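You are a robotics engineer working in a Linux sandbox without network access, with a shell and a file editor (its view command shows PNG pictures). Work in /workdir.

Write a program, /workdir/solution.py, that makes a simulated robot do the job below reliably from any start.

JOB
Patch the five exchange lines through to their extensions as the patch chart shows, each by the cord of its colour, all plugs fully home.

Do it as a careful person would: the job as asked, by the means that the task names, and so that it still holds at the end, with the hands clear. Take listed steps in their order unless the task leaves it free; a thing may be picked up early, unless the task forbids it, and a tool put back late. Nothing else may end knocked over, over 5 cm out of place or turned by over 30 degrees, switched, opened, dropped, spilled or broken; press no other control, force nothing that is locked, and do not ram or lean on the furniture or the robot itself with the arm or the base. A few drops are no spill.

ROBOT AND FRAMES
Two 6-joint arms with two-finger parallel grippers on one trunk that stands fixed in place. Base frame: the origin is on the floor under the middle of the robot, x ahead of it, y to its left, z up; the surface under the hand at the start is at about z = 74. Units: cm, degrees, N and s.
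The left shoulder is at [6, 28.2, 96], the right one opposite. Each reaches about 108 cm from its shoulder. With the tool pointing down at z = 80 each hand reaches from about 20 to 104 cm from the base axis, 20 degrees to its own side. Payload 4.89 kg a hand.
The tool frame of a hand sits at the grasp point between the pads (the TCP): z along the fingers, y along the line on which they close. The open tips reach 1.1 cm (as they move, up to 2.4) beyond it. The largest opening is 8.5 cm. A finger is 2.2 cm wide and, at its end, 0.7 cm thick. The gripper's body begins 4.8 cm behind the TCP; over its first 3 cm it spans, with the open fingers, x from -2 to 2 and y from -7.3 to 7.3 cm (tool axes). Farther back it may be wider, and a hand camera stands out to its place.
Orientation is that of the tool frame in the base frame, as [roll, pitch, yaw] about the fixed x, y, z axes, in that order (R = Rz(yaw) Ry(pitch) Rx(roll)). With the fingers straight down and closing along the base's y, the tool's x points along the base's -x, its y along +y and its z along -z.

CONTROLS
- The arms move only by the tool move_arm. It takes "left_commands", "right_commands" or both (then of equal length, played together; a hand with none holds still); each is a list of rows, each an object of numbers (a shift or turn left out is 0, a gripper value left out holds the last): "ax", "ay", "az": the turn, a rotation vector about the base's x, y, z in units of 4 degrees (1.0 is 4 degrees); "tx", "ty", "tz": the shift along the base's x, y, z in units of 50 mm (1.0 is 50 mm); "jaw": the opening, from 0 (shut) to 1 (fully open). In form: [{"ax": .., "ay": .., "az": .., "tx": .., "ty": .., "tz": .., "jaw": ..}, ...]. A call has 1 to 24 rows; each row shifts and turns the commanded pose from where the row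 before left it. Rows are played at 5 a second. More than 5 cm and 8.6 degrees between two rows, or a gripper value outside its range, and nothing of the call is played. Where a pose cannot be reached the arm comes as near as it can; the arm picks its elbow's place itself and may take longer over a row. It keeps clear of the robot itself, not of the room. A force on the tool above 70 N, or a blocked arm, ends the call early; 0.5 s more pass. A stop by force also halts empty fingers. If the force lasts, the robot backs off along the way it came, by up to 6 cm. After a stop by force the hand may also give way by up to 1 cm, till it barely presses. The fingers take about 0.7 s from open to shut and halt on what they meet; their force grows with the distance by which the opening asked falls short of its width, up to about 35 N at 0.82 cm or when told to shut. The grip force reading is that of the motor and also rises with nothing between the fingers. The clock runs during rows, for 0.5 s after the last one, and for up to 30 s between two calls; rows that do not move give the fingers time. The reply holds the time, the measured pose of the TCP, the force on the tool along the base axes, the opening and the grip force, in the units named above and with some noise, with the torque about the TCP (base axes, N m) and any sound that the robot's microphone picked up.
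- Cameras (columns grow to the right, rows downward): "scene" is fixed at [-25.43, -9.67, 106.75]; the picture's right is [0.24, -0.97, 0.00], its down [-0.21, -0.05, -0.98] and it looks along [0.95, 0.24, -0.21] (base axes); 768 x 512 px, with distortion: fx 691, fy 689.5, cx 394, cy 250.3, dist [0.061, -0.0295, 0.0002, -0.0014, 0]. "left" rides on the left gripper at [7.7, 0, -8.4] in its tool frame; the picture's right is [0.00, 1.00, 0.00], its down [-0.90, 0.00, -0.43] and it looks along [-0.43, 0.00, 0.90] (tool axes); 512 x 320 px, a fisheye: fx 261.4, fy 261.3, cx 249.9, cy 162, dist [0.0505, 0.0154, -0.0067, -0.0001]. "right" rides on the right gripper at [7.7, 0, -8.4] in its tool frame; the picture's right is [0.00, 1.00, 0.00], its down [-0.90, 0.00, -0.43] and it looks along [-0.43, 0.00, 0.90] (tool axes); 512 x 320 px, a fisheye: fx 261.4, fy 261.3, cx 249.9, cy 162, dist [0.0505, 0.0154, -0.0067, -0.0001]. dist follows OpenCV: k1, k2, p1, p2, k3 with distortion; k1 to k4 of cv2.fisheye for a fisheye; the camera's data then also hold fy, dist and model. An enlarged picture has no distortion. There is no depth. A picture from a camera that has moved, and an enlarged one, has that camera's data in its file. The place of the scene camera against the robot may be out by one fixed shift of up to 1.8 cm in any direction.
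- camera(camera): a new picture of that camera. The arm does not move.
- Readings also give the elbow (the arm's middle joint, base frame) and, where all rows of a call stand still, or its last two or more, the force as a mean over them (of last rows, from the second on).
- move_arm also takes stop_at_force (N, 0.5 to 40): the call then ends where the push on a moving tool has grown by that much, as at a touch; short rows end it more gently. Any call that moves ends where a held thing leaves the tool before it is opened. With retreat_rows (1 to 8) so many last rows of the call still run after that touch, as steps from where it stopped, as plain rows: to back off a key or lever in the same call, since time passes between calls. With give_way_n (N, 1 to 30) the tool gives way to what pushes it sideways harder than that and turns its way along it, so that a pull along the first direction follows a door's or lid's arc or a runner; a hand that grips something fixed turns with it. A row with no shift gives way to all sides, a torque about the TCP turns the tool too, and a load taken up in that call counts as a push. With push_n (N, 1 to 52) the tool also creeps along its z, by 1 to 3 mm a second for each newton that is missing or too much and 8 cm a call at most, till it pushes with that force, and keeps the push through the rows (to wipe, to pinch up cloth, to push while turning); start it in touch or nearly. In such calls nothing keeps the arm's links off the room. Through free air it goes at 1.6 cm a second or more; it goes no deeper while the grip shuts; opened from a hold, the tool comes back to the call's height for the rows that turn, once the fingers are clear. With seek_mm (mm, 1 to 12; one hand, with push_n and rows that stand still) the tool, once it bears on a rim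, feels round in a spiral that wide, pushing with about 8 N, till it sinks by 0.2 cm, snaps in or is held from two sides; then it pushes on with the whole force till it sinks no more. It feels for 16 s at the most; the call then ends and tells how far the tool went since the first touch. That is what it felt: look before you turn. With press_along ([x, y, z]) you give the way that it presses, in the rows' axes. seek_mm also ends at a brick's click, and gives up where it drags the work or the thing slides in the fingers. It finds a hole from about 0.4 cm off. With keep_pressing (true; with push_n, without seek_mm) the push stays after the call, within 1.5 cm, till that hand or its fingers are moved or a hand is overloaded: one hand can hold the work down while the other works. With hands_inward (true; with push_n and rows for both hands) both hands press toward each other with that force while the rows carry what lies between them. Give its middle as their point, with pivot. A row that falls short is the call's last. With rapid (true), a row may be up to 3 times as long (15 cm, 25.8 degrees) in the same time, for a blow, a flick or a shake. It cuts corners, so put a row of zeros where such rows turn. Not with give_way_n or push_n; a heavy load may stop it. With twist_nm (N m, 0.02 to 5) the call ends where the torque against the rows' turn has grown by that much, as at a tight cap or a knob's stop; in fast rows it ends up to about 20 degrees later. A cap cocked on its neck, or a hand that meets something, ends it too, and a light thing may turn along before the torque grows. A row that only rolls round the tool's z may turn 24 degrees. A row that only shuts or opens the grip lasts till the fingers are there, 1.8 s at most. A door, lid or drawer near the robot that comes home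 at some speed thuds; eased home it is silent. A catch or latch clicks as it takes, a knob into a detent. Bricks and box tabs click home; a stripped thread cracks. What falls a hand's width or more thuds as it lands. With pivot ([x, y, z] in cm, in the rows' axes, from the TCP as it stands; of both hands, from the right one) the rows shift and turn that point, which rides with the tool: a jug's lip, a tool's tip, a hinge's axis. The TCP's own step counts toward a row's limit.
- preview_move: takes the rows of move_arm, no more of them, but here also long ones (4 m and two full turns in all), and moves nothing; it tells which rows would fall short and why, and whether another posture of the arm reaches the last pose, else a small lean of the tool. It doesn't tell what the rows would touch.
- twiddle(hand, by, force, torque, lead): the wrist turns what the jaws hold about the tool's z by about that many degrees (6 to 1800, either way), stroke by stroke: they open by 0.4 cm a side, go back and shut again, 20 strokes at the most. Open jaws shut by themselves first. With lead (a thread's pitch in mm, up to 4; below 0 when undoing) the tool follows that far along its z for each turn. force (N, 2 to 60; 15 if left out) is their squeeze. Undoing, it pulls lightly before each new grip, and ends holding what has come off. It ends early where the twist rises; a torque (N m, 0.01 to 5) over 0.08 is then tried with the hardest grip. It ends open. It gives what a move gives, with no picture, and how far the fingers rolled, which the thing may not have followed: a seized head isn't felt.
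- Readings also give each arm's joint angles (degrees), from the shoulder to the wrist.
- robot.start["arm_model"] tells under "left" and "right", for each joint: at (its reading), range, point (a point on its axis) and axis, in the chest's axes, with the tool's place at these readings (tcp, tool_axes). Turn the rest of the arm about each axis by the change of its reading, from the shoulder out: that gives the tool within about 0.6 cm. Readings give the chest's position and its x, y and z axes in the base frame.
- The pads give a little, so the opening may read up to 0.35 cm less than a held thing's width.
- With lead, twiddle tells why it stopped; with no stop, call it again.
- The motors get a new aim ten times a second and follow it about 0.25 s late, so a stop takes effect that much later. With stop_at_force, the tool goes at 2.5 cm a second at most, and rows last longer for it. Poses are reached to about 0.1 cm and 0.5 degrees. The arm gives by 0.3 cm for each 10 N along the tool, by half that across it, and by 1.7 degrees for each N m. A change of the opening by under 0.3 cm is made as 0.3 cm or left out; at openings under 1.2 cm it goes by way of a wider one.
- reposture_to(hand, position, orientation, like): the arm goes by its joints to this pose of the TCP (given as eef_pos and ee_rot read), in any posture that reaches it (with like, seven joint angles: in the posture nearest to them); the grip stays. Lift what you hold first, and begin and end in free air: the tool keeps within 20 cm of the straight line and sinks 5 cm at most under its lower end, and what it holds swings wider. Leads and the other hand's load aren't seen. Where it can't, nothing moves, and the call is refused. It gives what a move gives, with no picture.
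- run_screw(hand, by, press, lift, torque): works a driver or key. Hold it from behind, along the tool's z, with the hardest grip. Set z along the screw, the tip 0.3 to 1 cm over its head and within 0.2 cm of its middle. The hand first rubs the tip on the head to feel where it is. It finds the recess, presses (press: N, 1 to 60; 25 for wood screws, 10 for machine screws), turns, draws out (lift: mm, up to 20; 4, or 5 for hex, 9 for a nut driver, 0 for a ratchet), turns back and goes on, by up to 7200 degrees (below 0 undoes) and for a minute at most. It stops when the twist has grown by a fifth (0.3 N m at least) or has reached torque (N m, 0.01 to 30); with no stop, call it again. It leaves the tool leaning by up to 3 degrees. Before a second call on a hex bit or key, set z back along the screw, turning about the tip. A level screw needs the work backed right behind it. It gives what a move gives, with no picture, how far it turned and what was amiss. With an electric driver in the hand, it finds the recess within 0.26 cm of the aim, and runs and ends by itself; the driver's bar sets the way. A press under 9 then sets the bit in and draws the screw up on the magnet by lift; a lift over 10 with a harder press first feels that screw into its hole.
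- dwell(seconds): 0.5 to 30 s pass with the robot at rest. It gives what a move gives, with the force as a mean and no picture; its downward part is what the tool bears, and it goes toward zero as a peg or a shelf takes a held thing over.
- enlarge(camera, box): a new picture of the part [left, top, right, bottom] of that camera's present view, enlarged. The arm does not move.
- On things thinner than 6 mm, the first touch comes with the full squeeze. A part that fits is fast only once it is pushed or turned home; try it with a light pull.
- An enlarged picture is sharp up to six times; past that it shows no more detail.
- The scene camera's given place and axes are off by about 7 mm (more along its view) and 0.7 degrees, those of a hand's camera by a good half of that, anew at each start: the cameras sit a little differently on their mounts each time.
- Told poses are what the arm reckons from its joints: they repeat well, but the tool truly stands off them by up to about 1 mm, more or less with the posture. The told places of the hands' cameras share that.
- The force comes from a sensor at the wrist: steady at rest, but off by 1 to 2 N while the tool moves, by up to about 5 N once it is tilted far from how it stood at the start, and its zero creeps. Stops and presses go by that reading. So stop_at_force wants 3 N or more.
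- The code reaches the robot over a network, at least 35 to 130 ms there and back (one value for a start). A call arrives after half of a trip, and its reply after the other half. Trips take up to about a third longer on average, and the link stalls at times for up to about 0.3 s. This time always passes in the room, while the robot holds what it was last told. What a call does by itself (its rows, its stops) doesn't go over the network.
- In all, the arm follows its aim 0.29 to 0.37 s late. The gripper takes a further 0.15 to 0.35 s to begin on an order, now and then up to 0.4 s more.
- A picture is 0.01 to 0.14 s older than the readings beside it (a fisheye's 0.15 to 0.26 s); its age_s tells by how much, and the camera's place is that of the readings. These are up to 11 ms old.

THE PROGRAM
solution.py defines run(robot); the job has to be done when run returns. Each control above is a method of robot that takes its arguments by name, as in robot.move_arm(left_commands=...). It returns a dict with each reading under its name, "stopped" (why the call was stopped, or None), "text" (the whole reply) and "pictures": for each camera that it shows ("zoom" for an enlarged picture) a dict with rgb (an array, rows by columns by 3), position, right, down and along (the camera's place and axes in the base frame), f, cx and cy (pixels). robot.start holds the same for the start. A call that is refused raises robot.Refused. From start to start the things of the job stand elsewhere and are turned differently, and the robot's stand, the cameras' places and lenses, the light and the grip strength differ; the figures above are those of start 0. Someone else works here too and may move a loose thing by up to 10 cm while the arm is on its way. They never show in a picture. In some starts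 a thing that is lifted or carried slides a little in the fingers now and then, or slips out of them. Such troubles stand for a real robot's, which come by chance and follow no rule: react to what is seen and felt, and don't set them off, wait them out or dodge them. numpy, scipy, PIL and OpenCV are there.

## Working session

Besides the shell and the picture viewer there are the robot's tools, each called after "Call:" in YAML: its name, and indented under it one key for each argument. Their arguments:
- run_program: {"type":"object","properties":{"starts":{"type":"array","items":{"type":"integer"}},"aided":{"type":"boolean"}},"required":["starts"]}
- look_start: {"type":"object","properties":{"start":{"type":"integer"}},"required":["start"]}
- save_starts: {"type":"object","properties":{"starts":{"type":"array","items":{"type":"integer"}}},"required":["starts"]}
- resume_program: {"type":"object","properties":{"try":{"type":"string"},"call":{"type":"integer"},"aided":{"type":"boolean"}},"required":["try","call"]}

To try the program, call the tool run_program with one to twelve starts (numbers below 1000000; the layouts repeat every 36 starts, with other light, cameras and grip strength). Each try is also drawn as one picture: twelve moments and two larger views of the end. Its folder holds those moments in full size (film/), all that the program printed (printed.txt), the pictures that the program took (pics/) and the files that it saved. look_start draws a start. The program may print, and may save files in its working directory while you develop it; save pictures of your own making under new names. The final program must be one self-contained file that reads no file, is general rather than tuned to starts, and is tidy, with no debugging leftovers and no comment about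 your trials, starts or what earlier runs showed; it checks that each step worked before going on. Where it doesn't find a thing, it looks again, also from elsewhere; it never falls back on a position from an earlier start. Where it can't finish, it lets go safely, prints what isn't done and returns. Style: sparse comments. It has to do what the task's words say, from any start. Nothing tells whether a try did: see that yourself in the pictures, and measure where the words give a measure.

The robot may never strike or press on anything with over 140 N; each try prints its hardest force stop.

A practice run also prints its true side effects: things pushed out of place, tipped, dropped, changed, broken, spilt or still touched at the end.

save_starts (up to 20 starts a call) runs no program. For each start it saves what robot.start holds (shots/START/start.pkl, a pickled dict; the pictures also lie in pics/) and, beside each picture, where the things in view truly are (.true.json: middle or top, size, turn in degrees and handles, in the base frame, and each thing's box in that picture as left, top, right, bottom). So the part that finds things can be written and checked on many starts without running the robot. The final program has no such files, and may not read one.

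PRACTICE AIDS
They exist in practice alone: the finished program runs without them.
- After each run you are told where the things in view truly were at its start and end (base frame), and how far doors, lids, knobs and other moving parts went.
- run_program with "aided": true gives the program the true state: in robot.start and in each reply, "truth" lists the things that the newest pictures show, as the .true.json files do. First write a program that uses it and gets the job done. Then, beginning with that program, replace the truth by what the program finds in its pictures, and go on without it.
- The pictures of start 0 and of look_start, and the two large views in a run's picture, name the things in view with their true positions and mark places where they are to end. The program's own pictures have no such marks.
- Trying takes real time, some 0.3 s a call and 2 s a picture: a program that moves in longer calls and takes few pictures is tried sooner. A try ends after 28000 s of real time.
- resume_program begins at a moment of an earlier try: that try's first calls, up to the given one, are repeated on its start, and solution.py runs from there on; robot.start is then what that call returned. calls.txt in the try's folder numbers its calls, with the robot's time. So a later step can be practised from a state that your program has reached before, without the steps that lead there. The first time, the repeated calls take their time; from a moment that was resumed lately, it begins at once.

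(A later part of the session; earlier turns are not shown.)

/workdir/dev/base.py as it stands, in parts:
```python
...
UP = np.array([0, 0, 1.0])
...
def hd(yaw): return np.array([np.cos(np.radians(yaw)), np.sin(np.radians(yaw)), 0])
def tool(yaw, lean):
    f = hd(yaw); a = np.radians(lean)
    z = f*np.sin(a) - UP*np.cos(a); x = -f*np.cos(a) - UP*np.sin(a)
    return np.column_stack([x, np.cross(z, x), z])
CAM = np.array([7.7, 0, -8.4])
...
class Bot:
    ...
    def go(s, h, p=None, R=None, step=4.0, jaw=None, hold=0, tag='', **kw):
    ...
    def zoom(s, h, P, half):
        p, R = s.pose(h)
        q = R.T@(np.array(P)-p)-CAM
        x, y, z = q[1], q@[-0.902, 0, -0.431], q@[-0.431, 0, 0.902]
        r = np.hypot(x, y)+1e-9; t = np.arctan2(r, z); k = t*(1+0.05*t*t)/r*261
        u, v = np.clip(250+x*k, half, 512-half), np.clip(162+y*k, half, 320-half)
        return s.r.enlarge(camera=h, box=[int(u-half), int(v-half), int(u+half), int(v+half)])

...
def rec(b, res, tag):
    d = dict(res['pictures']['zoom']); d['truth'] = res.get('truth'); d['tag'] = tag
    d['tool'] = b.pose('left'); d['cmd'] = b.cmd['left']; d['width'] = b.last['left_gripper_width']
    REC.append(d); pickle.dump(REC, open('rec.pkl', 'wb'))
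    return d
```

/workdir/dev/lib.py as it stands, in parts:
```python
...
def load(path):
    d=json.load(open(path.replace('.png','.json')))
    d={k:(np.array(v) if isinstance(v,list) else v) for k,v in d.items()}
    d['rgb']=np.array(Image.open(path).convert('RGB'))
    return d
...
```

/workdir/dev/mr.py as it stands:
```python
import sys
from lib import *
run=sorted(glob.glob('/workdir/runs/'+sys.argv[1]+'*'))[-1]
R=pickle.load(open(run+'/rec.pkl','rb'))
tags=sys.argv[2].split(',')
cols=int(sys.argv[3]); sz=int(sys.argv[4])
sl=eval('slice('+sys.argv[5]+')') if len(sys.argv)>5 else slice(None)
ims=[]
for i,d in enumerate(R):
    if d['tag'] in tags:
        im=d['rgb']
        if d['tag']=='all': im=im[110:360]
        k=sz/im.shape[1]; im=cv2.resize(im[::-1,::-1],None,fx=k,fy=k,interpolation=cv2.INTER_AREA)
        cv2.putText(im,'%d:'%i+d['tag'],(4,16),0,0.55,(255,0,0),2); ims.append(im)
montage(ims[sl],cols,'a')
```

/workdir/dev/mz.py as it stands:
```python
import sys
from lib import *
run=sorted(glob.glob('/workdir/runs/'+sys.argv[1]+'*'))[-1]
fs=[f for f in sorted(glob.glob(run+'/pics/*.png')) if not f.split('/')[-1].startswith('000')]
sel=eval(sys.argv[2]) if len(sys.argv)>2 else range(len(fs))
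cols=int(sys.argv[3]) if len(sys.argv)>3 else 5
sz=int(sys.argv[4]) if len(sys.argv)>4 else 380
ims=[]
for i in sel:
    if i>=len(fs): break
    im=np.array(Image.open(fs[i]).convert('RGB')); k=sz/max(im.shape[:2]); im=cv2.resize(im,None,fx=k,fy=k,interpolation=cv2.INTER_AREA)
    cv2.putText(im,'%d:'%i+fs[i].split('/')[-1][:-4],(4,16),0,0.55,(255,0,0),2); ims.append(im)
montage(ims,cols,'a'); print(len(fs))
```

View /workdir/view/a.png

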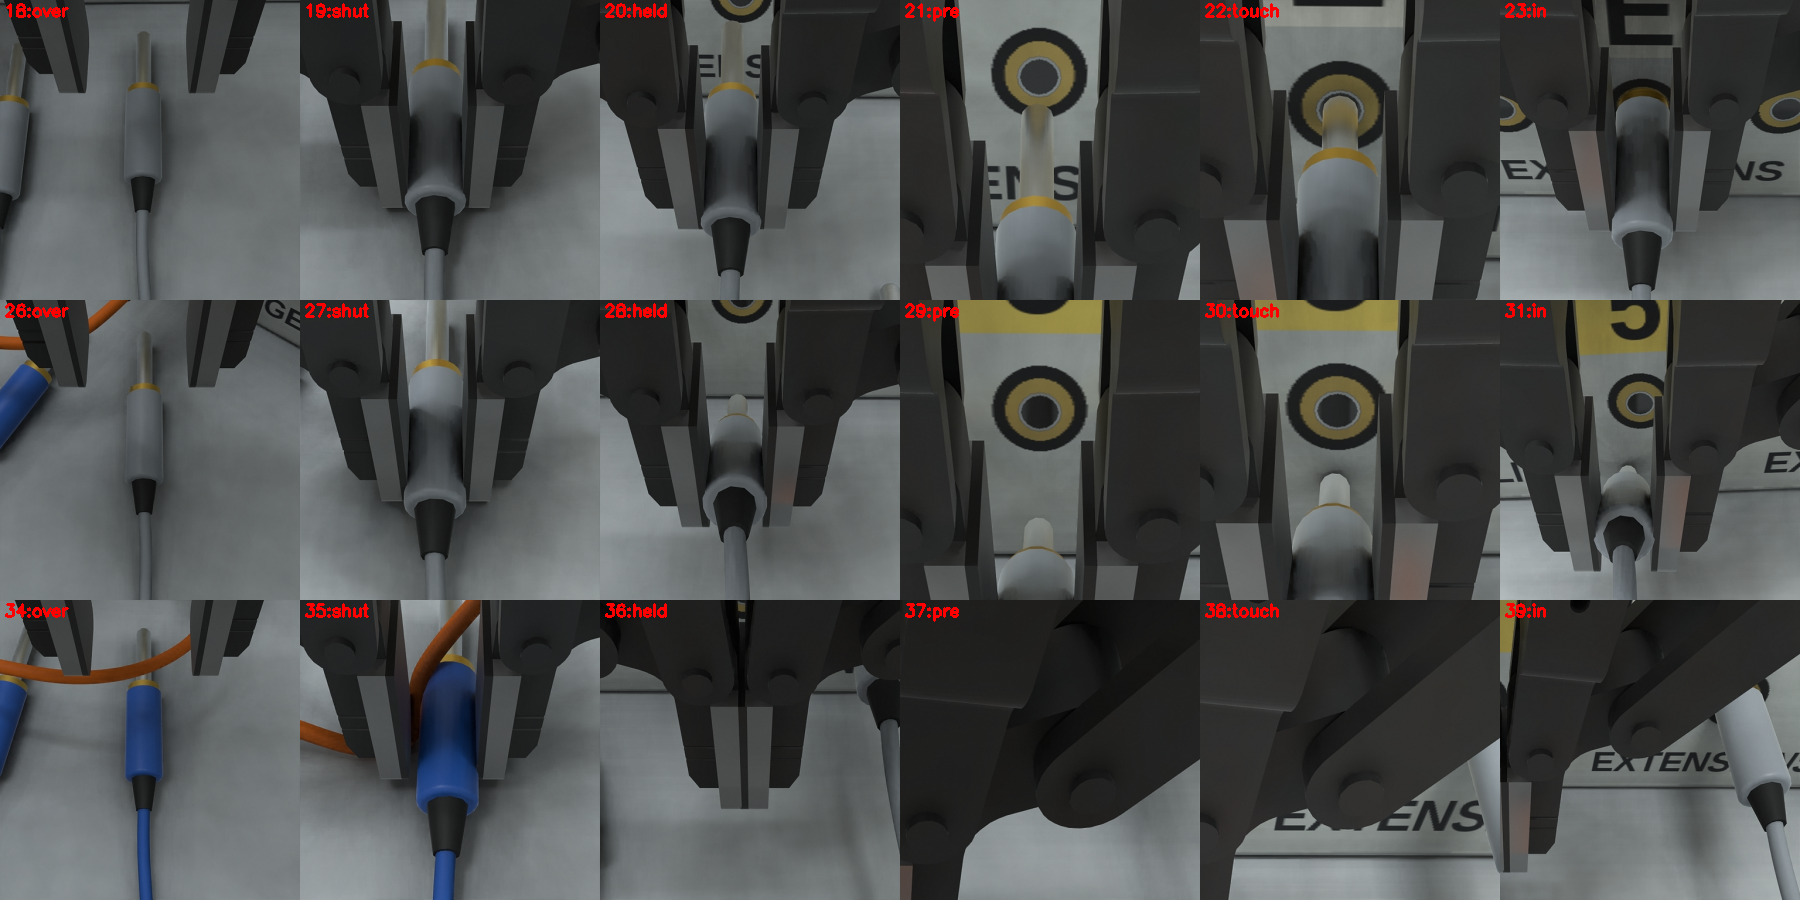

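```bash
cd /workdir; cat > dev/t3.py <<'E'
from lib import *
for s in ['0','3']:
    R=pickle.load(open(f'/workdir/runs/005_start{s}/rec.pkl','rb'))
    last=None
    for i,d in enumerate(R):
        F=[t for t in d['truth'] if t['name']=='jack field']
        if F:
            k=(F[0]['centre'],F[0]['yaw'])
            if k!=last: print(s,i,i//8,d['tag'],k)
            last=k
E
cd dev; python3 t3.py; cd ..;  sed -n 52,72p runs/005_start0/printed.txt | cut -c1-170; echo; sed -n 22,52p runs/005_start3/printed.txt | cut -c1-150 | grep -v "^went\|^down\|^carry"
```

```text
0 0 0 all ([70.3, -2.8, 78.4], -137.0)
0 44 5 held ([70.6, -3.0, 78.4], -138.0)
0 45 5 pre ([71.6, -3.5, 78.4], -143.0)
0 46 5 touch ([72.1, -3.7, 78.4], -144.0)
0 52 6 held ([69.1, -3.6, 78.4], -134.0)
0 79 9 in ([70.0, -4.6, 78.4], -129.0)
3 0 0 all ([70.2, -5.8, 78.4], -134.0)
3 27 3 in ([70.3, -5.9, 78.4], -134.0)
3 40 5 held ([64.4, -8.6, 78.4], -113.0)
3 52 6 held ([64.8, -8.9, 78.4], -114.0)
3 53 6 pre ([65.7, -9.2, 78.4], -118.0)
3 54 6 touch ([65.9, -9.2, 78.4], -118.0)
== cord 1 0 -7.6
down [-0.1   0.14  0.07] [0.1 0.2 0.2] 179.5 F [-0.2, 0.1, 0.2] T [-0.01, -0.03, 0.02] w 2.84 0.1 []
shut [-0.1   0.14  0.09] [0.  0.2 0.1] 185.7 F [0.1, 0.1, 0.6] T [-0.03, -0.01, 0.01] w 2.05 34.8 []
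carry [-0.15  0.14 -0.02] [ 0.2 -0.1  0.4] 190.6 F [0.6, 0.2, -0.7] T [0.03, -0.02, 0.05] w 1.55 34.7 []
held [ 0.16 -1.42 -1.99] 2.0 79
touch [-3.31  3.29 -0.42] [1.  1.5 1. ] 195.6 F [0.4, 1.0, -0.3] T [0.05, 0.07, 0.07] w 1.55 34.7 ['stopped in row 4 (left hand): the force on the tool changed by as much
went [ 0.18  0.26 -0.42]
seek [ 0.01 -0.01  0.09] [-0.1  0.9 -0.1] 212.9 F [-5.6, 4.6, -1.0] T [0.08, 0.06, 0.1] w 1.58 34.8 ['the left tool went since the first touch: [0.05, 0.05, 0.19]']
went [ 0.18  0.25 -0.33]
-19.4 12.4 0.7 80 90 | -13.8 3.6 1.3 69 94 | -7.1 0.8 0.8 29 87 | 10.8 0.7 4.2 -8 90 | 9.4 5.6 0.8 -132 83 | 14.5 1.2 4.2 -7 90 | -21.3 -3.5 4.2 176 90 | -5.2 -1.4 4.2 -7
== cord 0 1 3.8
down [ 0.13 -0.06  0.12] [ 0.1 -0.4 -0.2] 228.0 F [-0.4, -0.5, 1.9] T [-0.01, 0.03, 0.02] w 2.88 0.1 []
shut [ 0.13 -0.08  0.1 ] [ 0.  -0.3 -0.2] 230.3 F [0.2, -0.4, 1.2] T [0.0, 0.01, 0.02] w 1.44 34.5 []
carry [1.19 0.45 0.  ] [ 0.6 -2.3  0.9] 236.7 F [25.5, 9.4, -6.3] T [0.34, -0.63, 0.47] w 1.44 34.2 []
held [-0.06 -2.34 -2.06] 2.0 97
touch [-1.26  3.54  0.47] [ 1.8 -1.9  0.5] 241.9 F [4.1, 6.6, 0.9] T [0.28, -0.22, 0.11] w 1.44 34.8 ['stopped in row 5 (left hand): the force on the tool changed by as m
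went [-1.5  -0.95  0.47]
seek [0.8  0.53 0.28] [-2.9  4.  -0.7] 250.7 F [-9.9, 3.0, -2.8] T [0.18, 0.18, -0.32] w 1.4 34.7 ['the left tool went since the first touch: [0.74, 0.6, 0.28]']
went [-2.44 -1.11  0.75]
-7.7 18.0 0.7 68 90 | 1.9 5.2 4.6 2 99 | -1.8 5.4 0.8 39 87 | 14.0 0.7 4.2 3 90 | 9.9 4.8 0.8 -114 83 | 17.8 0.6 4.2 3 90 | -18.3 2.2 4.2 -174 90 | -2.1 1.6 4.2 3 91 | 25
== cord 0 0 -12.4

== cord 2 1 16.2
shut [ 0.02 -0.01 -0.07] [0. 0. 0.] 85.3 F [-0.3, -0.3, -0.1] T [0.03, -0.04, 0.01] w 0.0 30.4 []
-27.1 7.5 0.7 1 90 | -21.9 6.8 0.7 2 90 | -13.4 10.1 0.7 26 90 | -8.4 8.4 0.7 24 90 | -2.8 13.1 0.8 128 87 | -20.6 6.6 1.4 -168 99 | -20.0 1.2 4.2 -17
== cord 2 0 7.6
shut [ 0.02 -0.04 -0.08] [0.3 0.1 0.1] 101.8 F [0.5, -0.8, 1.4] T [0.07, -0.06, 0.02] w 1.45 37.2 []
held [ 0.04 -1.26 -1.8 ] 179.0 87
touch [-2.28  2.12 -0.1 ] [-0.1  0.1 -0.1] 112.6 F [-0.2, -0.4, -0.2] T [0.04, -0.02, 0.01] w 1.4 37.5 ['stopped in row 6 (left hand): the force on th
seek [ 2.42 -2.35 -0.09] [4.6 4.9 0.2] 119.5 F [0.2, -3.3, -2.4] T [0.09, 0.01, -0.05] w 1.4 37.7 ['the left tool went since the first touch: [1.63, -
-27.1 7.5 0.7 1 90 | -22.0 6.8 0.7 2 90 | -13.4 10.1 0.7 26 90 | -8.4 8.4 0.7 24 90 | 7.7 1.0 4.2 -180 90 | -15.9 11.8 0.7 -126 90 | -19.9 1.1 4.2 -17
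== cord 1 1 12.4
shut [-0.06  0.01  0.09] [ 0.1 -0.1  0. ] 139.1 F [-0.4, -2.2, 1.3] T [-0.01, 0.0, 0.0] w 0.16 1.4 []
-27.1 7.5 0.7 1 90 | -22.0 6.8 0.7 2 90 | -13.4 10.0 0.7 26 90 | -9.7 9.0 0.7 31 90 | 7.7 1.0 4.2 -180 90 | -15.9 11.8 0.7 -125 90 | -20.0 1.2 4.2 -17
== cord 1 0 -7.6
shut [-0.01  0.    0.04] [0. 0. 0.] 154.6 F [-0.5, -0.5, 1.5] T [0.03, -0.02, 0.0] w 0.0 27.8 []
-27.1 7.5 0.7 1 90 | -22.0 6.8 0.7 2 90 | -13.4 10.0 0.7 27 90 | -9.7 9.0 0.7 31 90 | 7.7 1.0 4.2 -180 90 | -16.2 12.7 0.7 -114 89 | -20.0 1.2 4.2 -17
== cord 0 1 3.8
shut [-0.05 -0.12  0.26] [ 0.1 -0.1  0.1] 171.0 F [-1.3, 0.0, 6.0] T [0.16, 0.1, -0.01] w 1.45 38.0 []
held [ 2.3  -3.5  -1.87] 21.0 91
touch [-3.09  3.9   0.09] [2.3 0.1 0.8] 181.6 F [-0.2, 10.1, 1.4] T [0.37, -0.06, 0.05] w 0.32 37.4 ['stopped in row 3 (left hand): the force on the t
seek [1.22 0.03 0.72] [-0.3  5.6  0.7] 190.5 F [-3.4, 7.7, 0.6] T [0.41, 0.11, 0.05] w 0.32 37.0 ['the left tool went since the first touch: [1.21, 0.
```

```bash
cd /workdir; ls -la --time-style=full-iso runs/ runs/005_start0 runs/005_start3 runs/005_start12 | cut -c30-; cd dev; python3 mr.py 005_start0 all 3 600 0,6; cp ../view/a.png ../view/b.png; python3 mr.py 005_start3 near 5 380 0,10
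```

```text
 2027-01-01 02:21:38.637311996 +0000 .
 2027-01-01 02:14:34.169296482 +0000 ..
 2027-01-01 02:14:54.677297231 +0000 003_start0
 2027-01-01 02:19:21.349306978 +0000 004_start0
 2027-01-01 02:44:45.137362671 +0000 005_start0
 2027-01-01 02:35:36.273342611 +0000 005_start12
 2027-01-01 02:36:39.137344908 +0000 005_start3



4096 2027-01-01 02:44:45.137362671 +0000 .
4096 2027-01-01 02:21:38.637311996 +0000 ..
4686 1970-01-01 00:00:00.000000000 +0000 calls.txt
4096 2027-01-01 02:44:45.117362671 +0000 film
1625 1970-01-01 00:00:00.000000000 +0000 film.png
4096 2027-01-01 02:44:28.144315998 +0000 pics
9877 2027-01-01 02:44:28.189362052 +0000 printed.txt
6608 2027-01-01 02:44:28.181362052 +0000 rec.pkl
6441 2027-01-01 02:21:38.643858777 +0000 solution.py



4096 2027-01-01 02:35:36.273342611 +0000 .
4096 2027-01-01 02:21:38.637311996 +0000 ..
4688 1970-01-01 00:00:00.000000000 +0000 calls.txt
4096 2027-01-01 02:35:36.253342610 +0000 film
5962 1970-01-01 00:00:00.000000000 +0000 film.png
4096 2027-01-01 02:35:22.207310858 +0000 pics
9159 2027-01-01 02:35:22.261342099 +0000 printed.txt
6022 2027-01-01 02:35:22.257342098 +0000 rec.pkl
6441 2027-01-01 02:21:38.384688142 +0000 solution.py



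4096 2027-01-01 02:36:39.137344908 +0000 .
4096 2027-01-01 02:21:38.637311996 +0000 ..
3781 1970-01-01 00:00:00.000000000 +0000 calls.txt
4096 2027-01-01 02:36:39.121344908 +0000 film
5264 1970-01-01 00:00:00.000000000 +0000 film.png
4096 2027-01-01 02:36:25.415392581 +0000 pics
8093 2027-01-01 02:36:25.469344409 +0000 printed.txt
1623 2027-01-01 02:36:25.461344408 +0000 rec.pkl
6441 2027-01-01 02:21:38.642128597 +0000 solution.py
```

View /workdir/view/b.png

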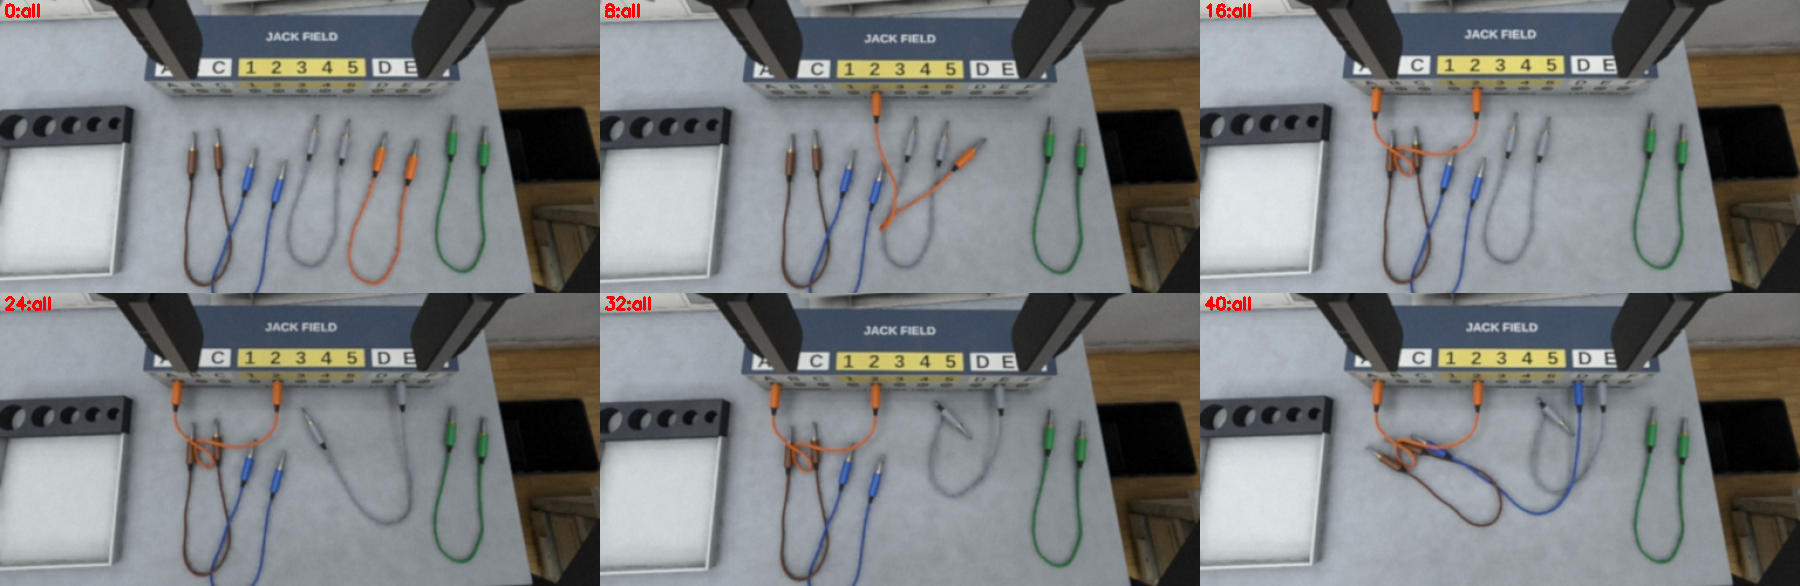

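View /workdir/view/a.png

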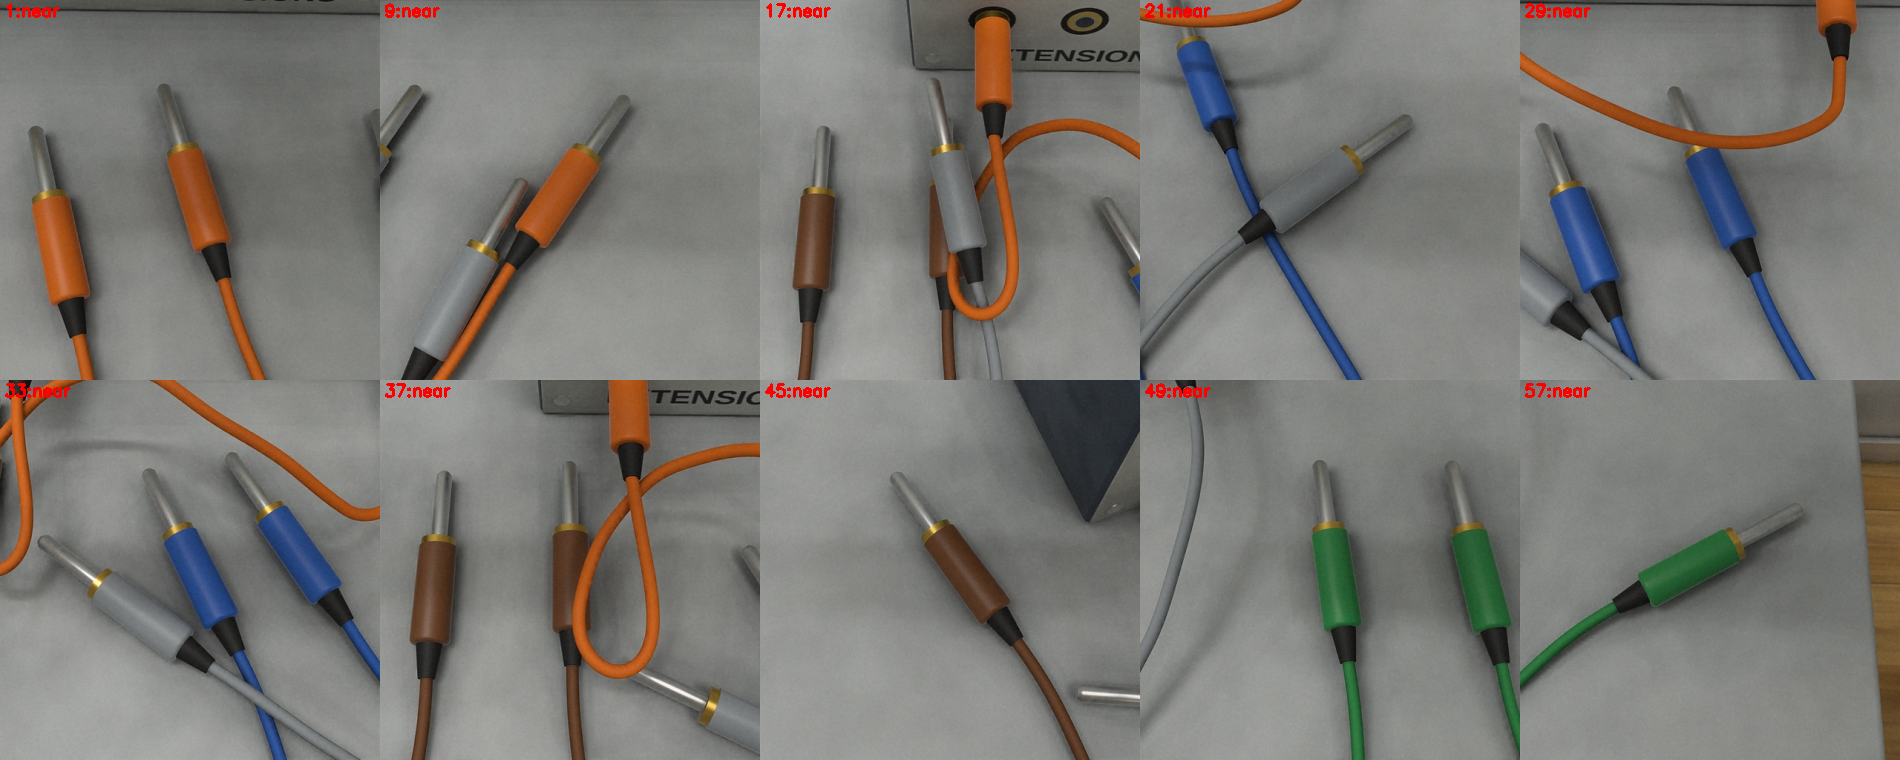

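```bash
cd /workdir
python3 - <<'E'
import pickle,numpy as np
from scipy.spatial.transform import Rotation as Ro
np.set_printoptions(precision=3,suppress=True)
for s in range(0,36,5):
    st=pickle.load(open(f'shots/{s}/start.pkl','rb'))
    p=st['pictures']['left'];R=Ro.from_euler('xyz',st['left_ee_rot'],degrees=True).as_matrix()
    print(s,R.T@(p['position']-st['left_eef_pos']),R.T@p['along'],R.T@p['right'],p['f'],p['cx'],p['cy'],p['model'] if 'model' in p else None,p.get('dist'),p['rgb'].shape,st['left_ee_rot'])
E
cat > dev/collect1.py <<'E'

def run(robot):
    np.set_printoptions(precision=2, suppress=True)
    b = Bot(robot)
    b.go('right', b.cmd['right'][0]*[1, 1, 0]+[0, 0, 114])
    b.go('right', [42, -48, 114], tool(0, 0))
    b.go('left', [50, 10, 114], tool(-45, 0), hold=2)
    tr = robot.camera(camera='left')['truth']
    F = [t for t in tr if t['name'] == 'jack field']
    if not F:
        tr = robot.enlarge(camera='left', box=[200, 100, 300, 220])['truth']
        F = [t for t in tr if t['name'] == 'jack field']
    F = F[0]
    yaw = F['yaw']+90
    f = hd(yaw); r = np.array([f[1], -f[0], 0]); B = np.column_stack([r, -f, UP])
    o = np.array(F['centre'])-5.5*f; o[2] = 74
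    W = lambda u, v, w: o+u*r-v*f+w*UP
    def stand(at, dyaw, lean):
        R = tool(yaw+dyaw, lean)
        b.go('left', at-R@CAM, R, hold=3, tag='stand')
    for k, (u, dyaw, lean, dist, tilt) in enumerate([(0, 0, -10, 34, 32), (-13, 40, 25, 26, 50), (0, 0, 45, 26, 62), (13, -40, 25, 26, 50), (13, 30, 5, 28, 40), (-13, -30, 5, 28, 40)]):
        T = W(u, 0, 4.2)
        stand(T-dist*(hd(yaw+dyaw)*np.sin(np.radians(tilt))-UP*np.cos(np.radians(tilt))), dyaw, lean)
        rec(b, b.zoom('left', T, 85), 'cal')
    stand(W(3, 22, 24), 0, 62)
    rec(b, robot.enlarge(camera='left', box=[110, 20, 390, 300]), 'chart')
    stand(W(3, 22, 38), 0, 50)
    rec(b, robot.enlarge(camera='left', box=[110, 20, 390, 300]), 'chart')
    for u in (-22, 0, 22):
        stand(W(u, 18, 48), 0, -15)
        rec(b, b.zoom('left', W(u, 18, 0), 105), 'survey')
    rec(b, robot.enlarge(camera='left', box=[150, 150, 350, 320]), 'open')
    P = [t for t in tr if t['name'] == 'jack plug']
    for t in P[3:6]:
        c = np.array(t['centre'])
        stand(c+24*UP, 0, -15)
        rec(b, b.zoom('left', c, 90), 'look')
    b.go('left', jaw=0.3, hold=3)
    rec(b, robot.enlarge(camera='left', box=[200, 160, 300, 260]), 'half')
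E
cat dev/base.py dev/collect1.py > solution.py
```

```text
0 [ 7.66  0.02 -8.36] [-0.431 -0.     0.902] [-0.001  1.    -0.   ] 261.4 249.9 162.0 fisheye [ 0.051  0.015 -0.007 -0.   ] (320, 512, 3) [-180.0, 0.0, -180.0]
5 [ 7.69  -0.005 -8.43 ] [-0.431  0.002  0.902] [ 0.001  1.    -0.002] 261.4 249.9 162.0 fisheye [ 0.051  0.015 -0.007 -0.   ] (320, 512, 3) [-179.9, 0.0, 180.0]
10 [ 7.655 -0.    -8.397] [-0.43  -0.001  0.903] [-0.     1.     0.001] 261.4 249.9 162.0 fisheye [ 0.051  0.015 -0.007 -0.   ] (320, 512, 3) [-180.0, -0.1, -180.0]
15 [ 7.685 -0.038 -8.383] [-0.429  0.001  0.903] [ 0.001  1.    -0.   ] 261.4 249.9 162.0 fisheye [ 0.051  0.015 -0.007 -0.   ] (320, 512, 3) [-179.9, 0.1, 179.9]
20 [ 7.64 -0.01 -8.4 ] [-0.43   0.     0.903] [-0.001  1.    -0.001] 261.4 249.9 162.0 fisheye [ 0.051  0.015 -0.007 -0.   ] (320, 512, 3) [-180.0, 0.0, -180.0]
25 [ 7.69  -0.035 -8.37 ] [-0.428  0.     0.904] [ 0.  1. -0.] 261.4 249.9 162.0 fisheye [ 0.051  0.015 -0.007 -0.   ] (320, 512, 3) [-179.9, 0.0, -180.0]
30 [ 7.71  0.01 -8.37] [-0.43   0.     0.903] [0.002 1.    0.   ] 261.4 249.9 162.0 fisheye [ 0.051  0.015 -0.007 -0.   ] (320, 512, 3) [-180.0, 0.0, 180.0]
35 [ 7.72 -0.03 -8.38] [-0.429  0.001  0.903] [ 0.001  1.    -0.001] 261.4 249.9 162.0 fisheye [ 0.051  0.015 -0.007 -0.   ] (320, 512, 3) [-180.0, 0.0, 180.0]
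```

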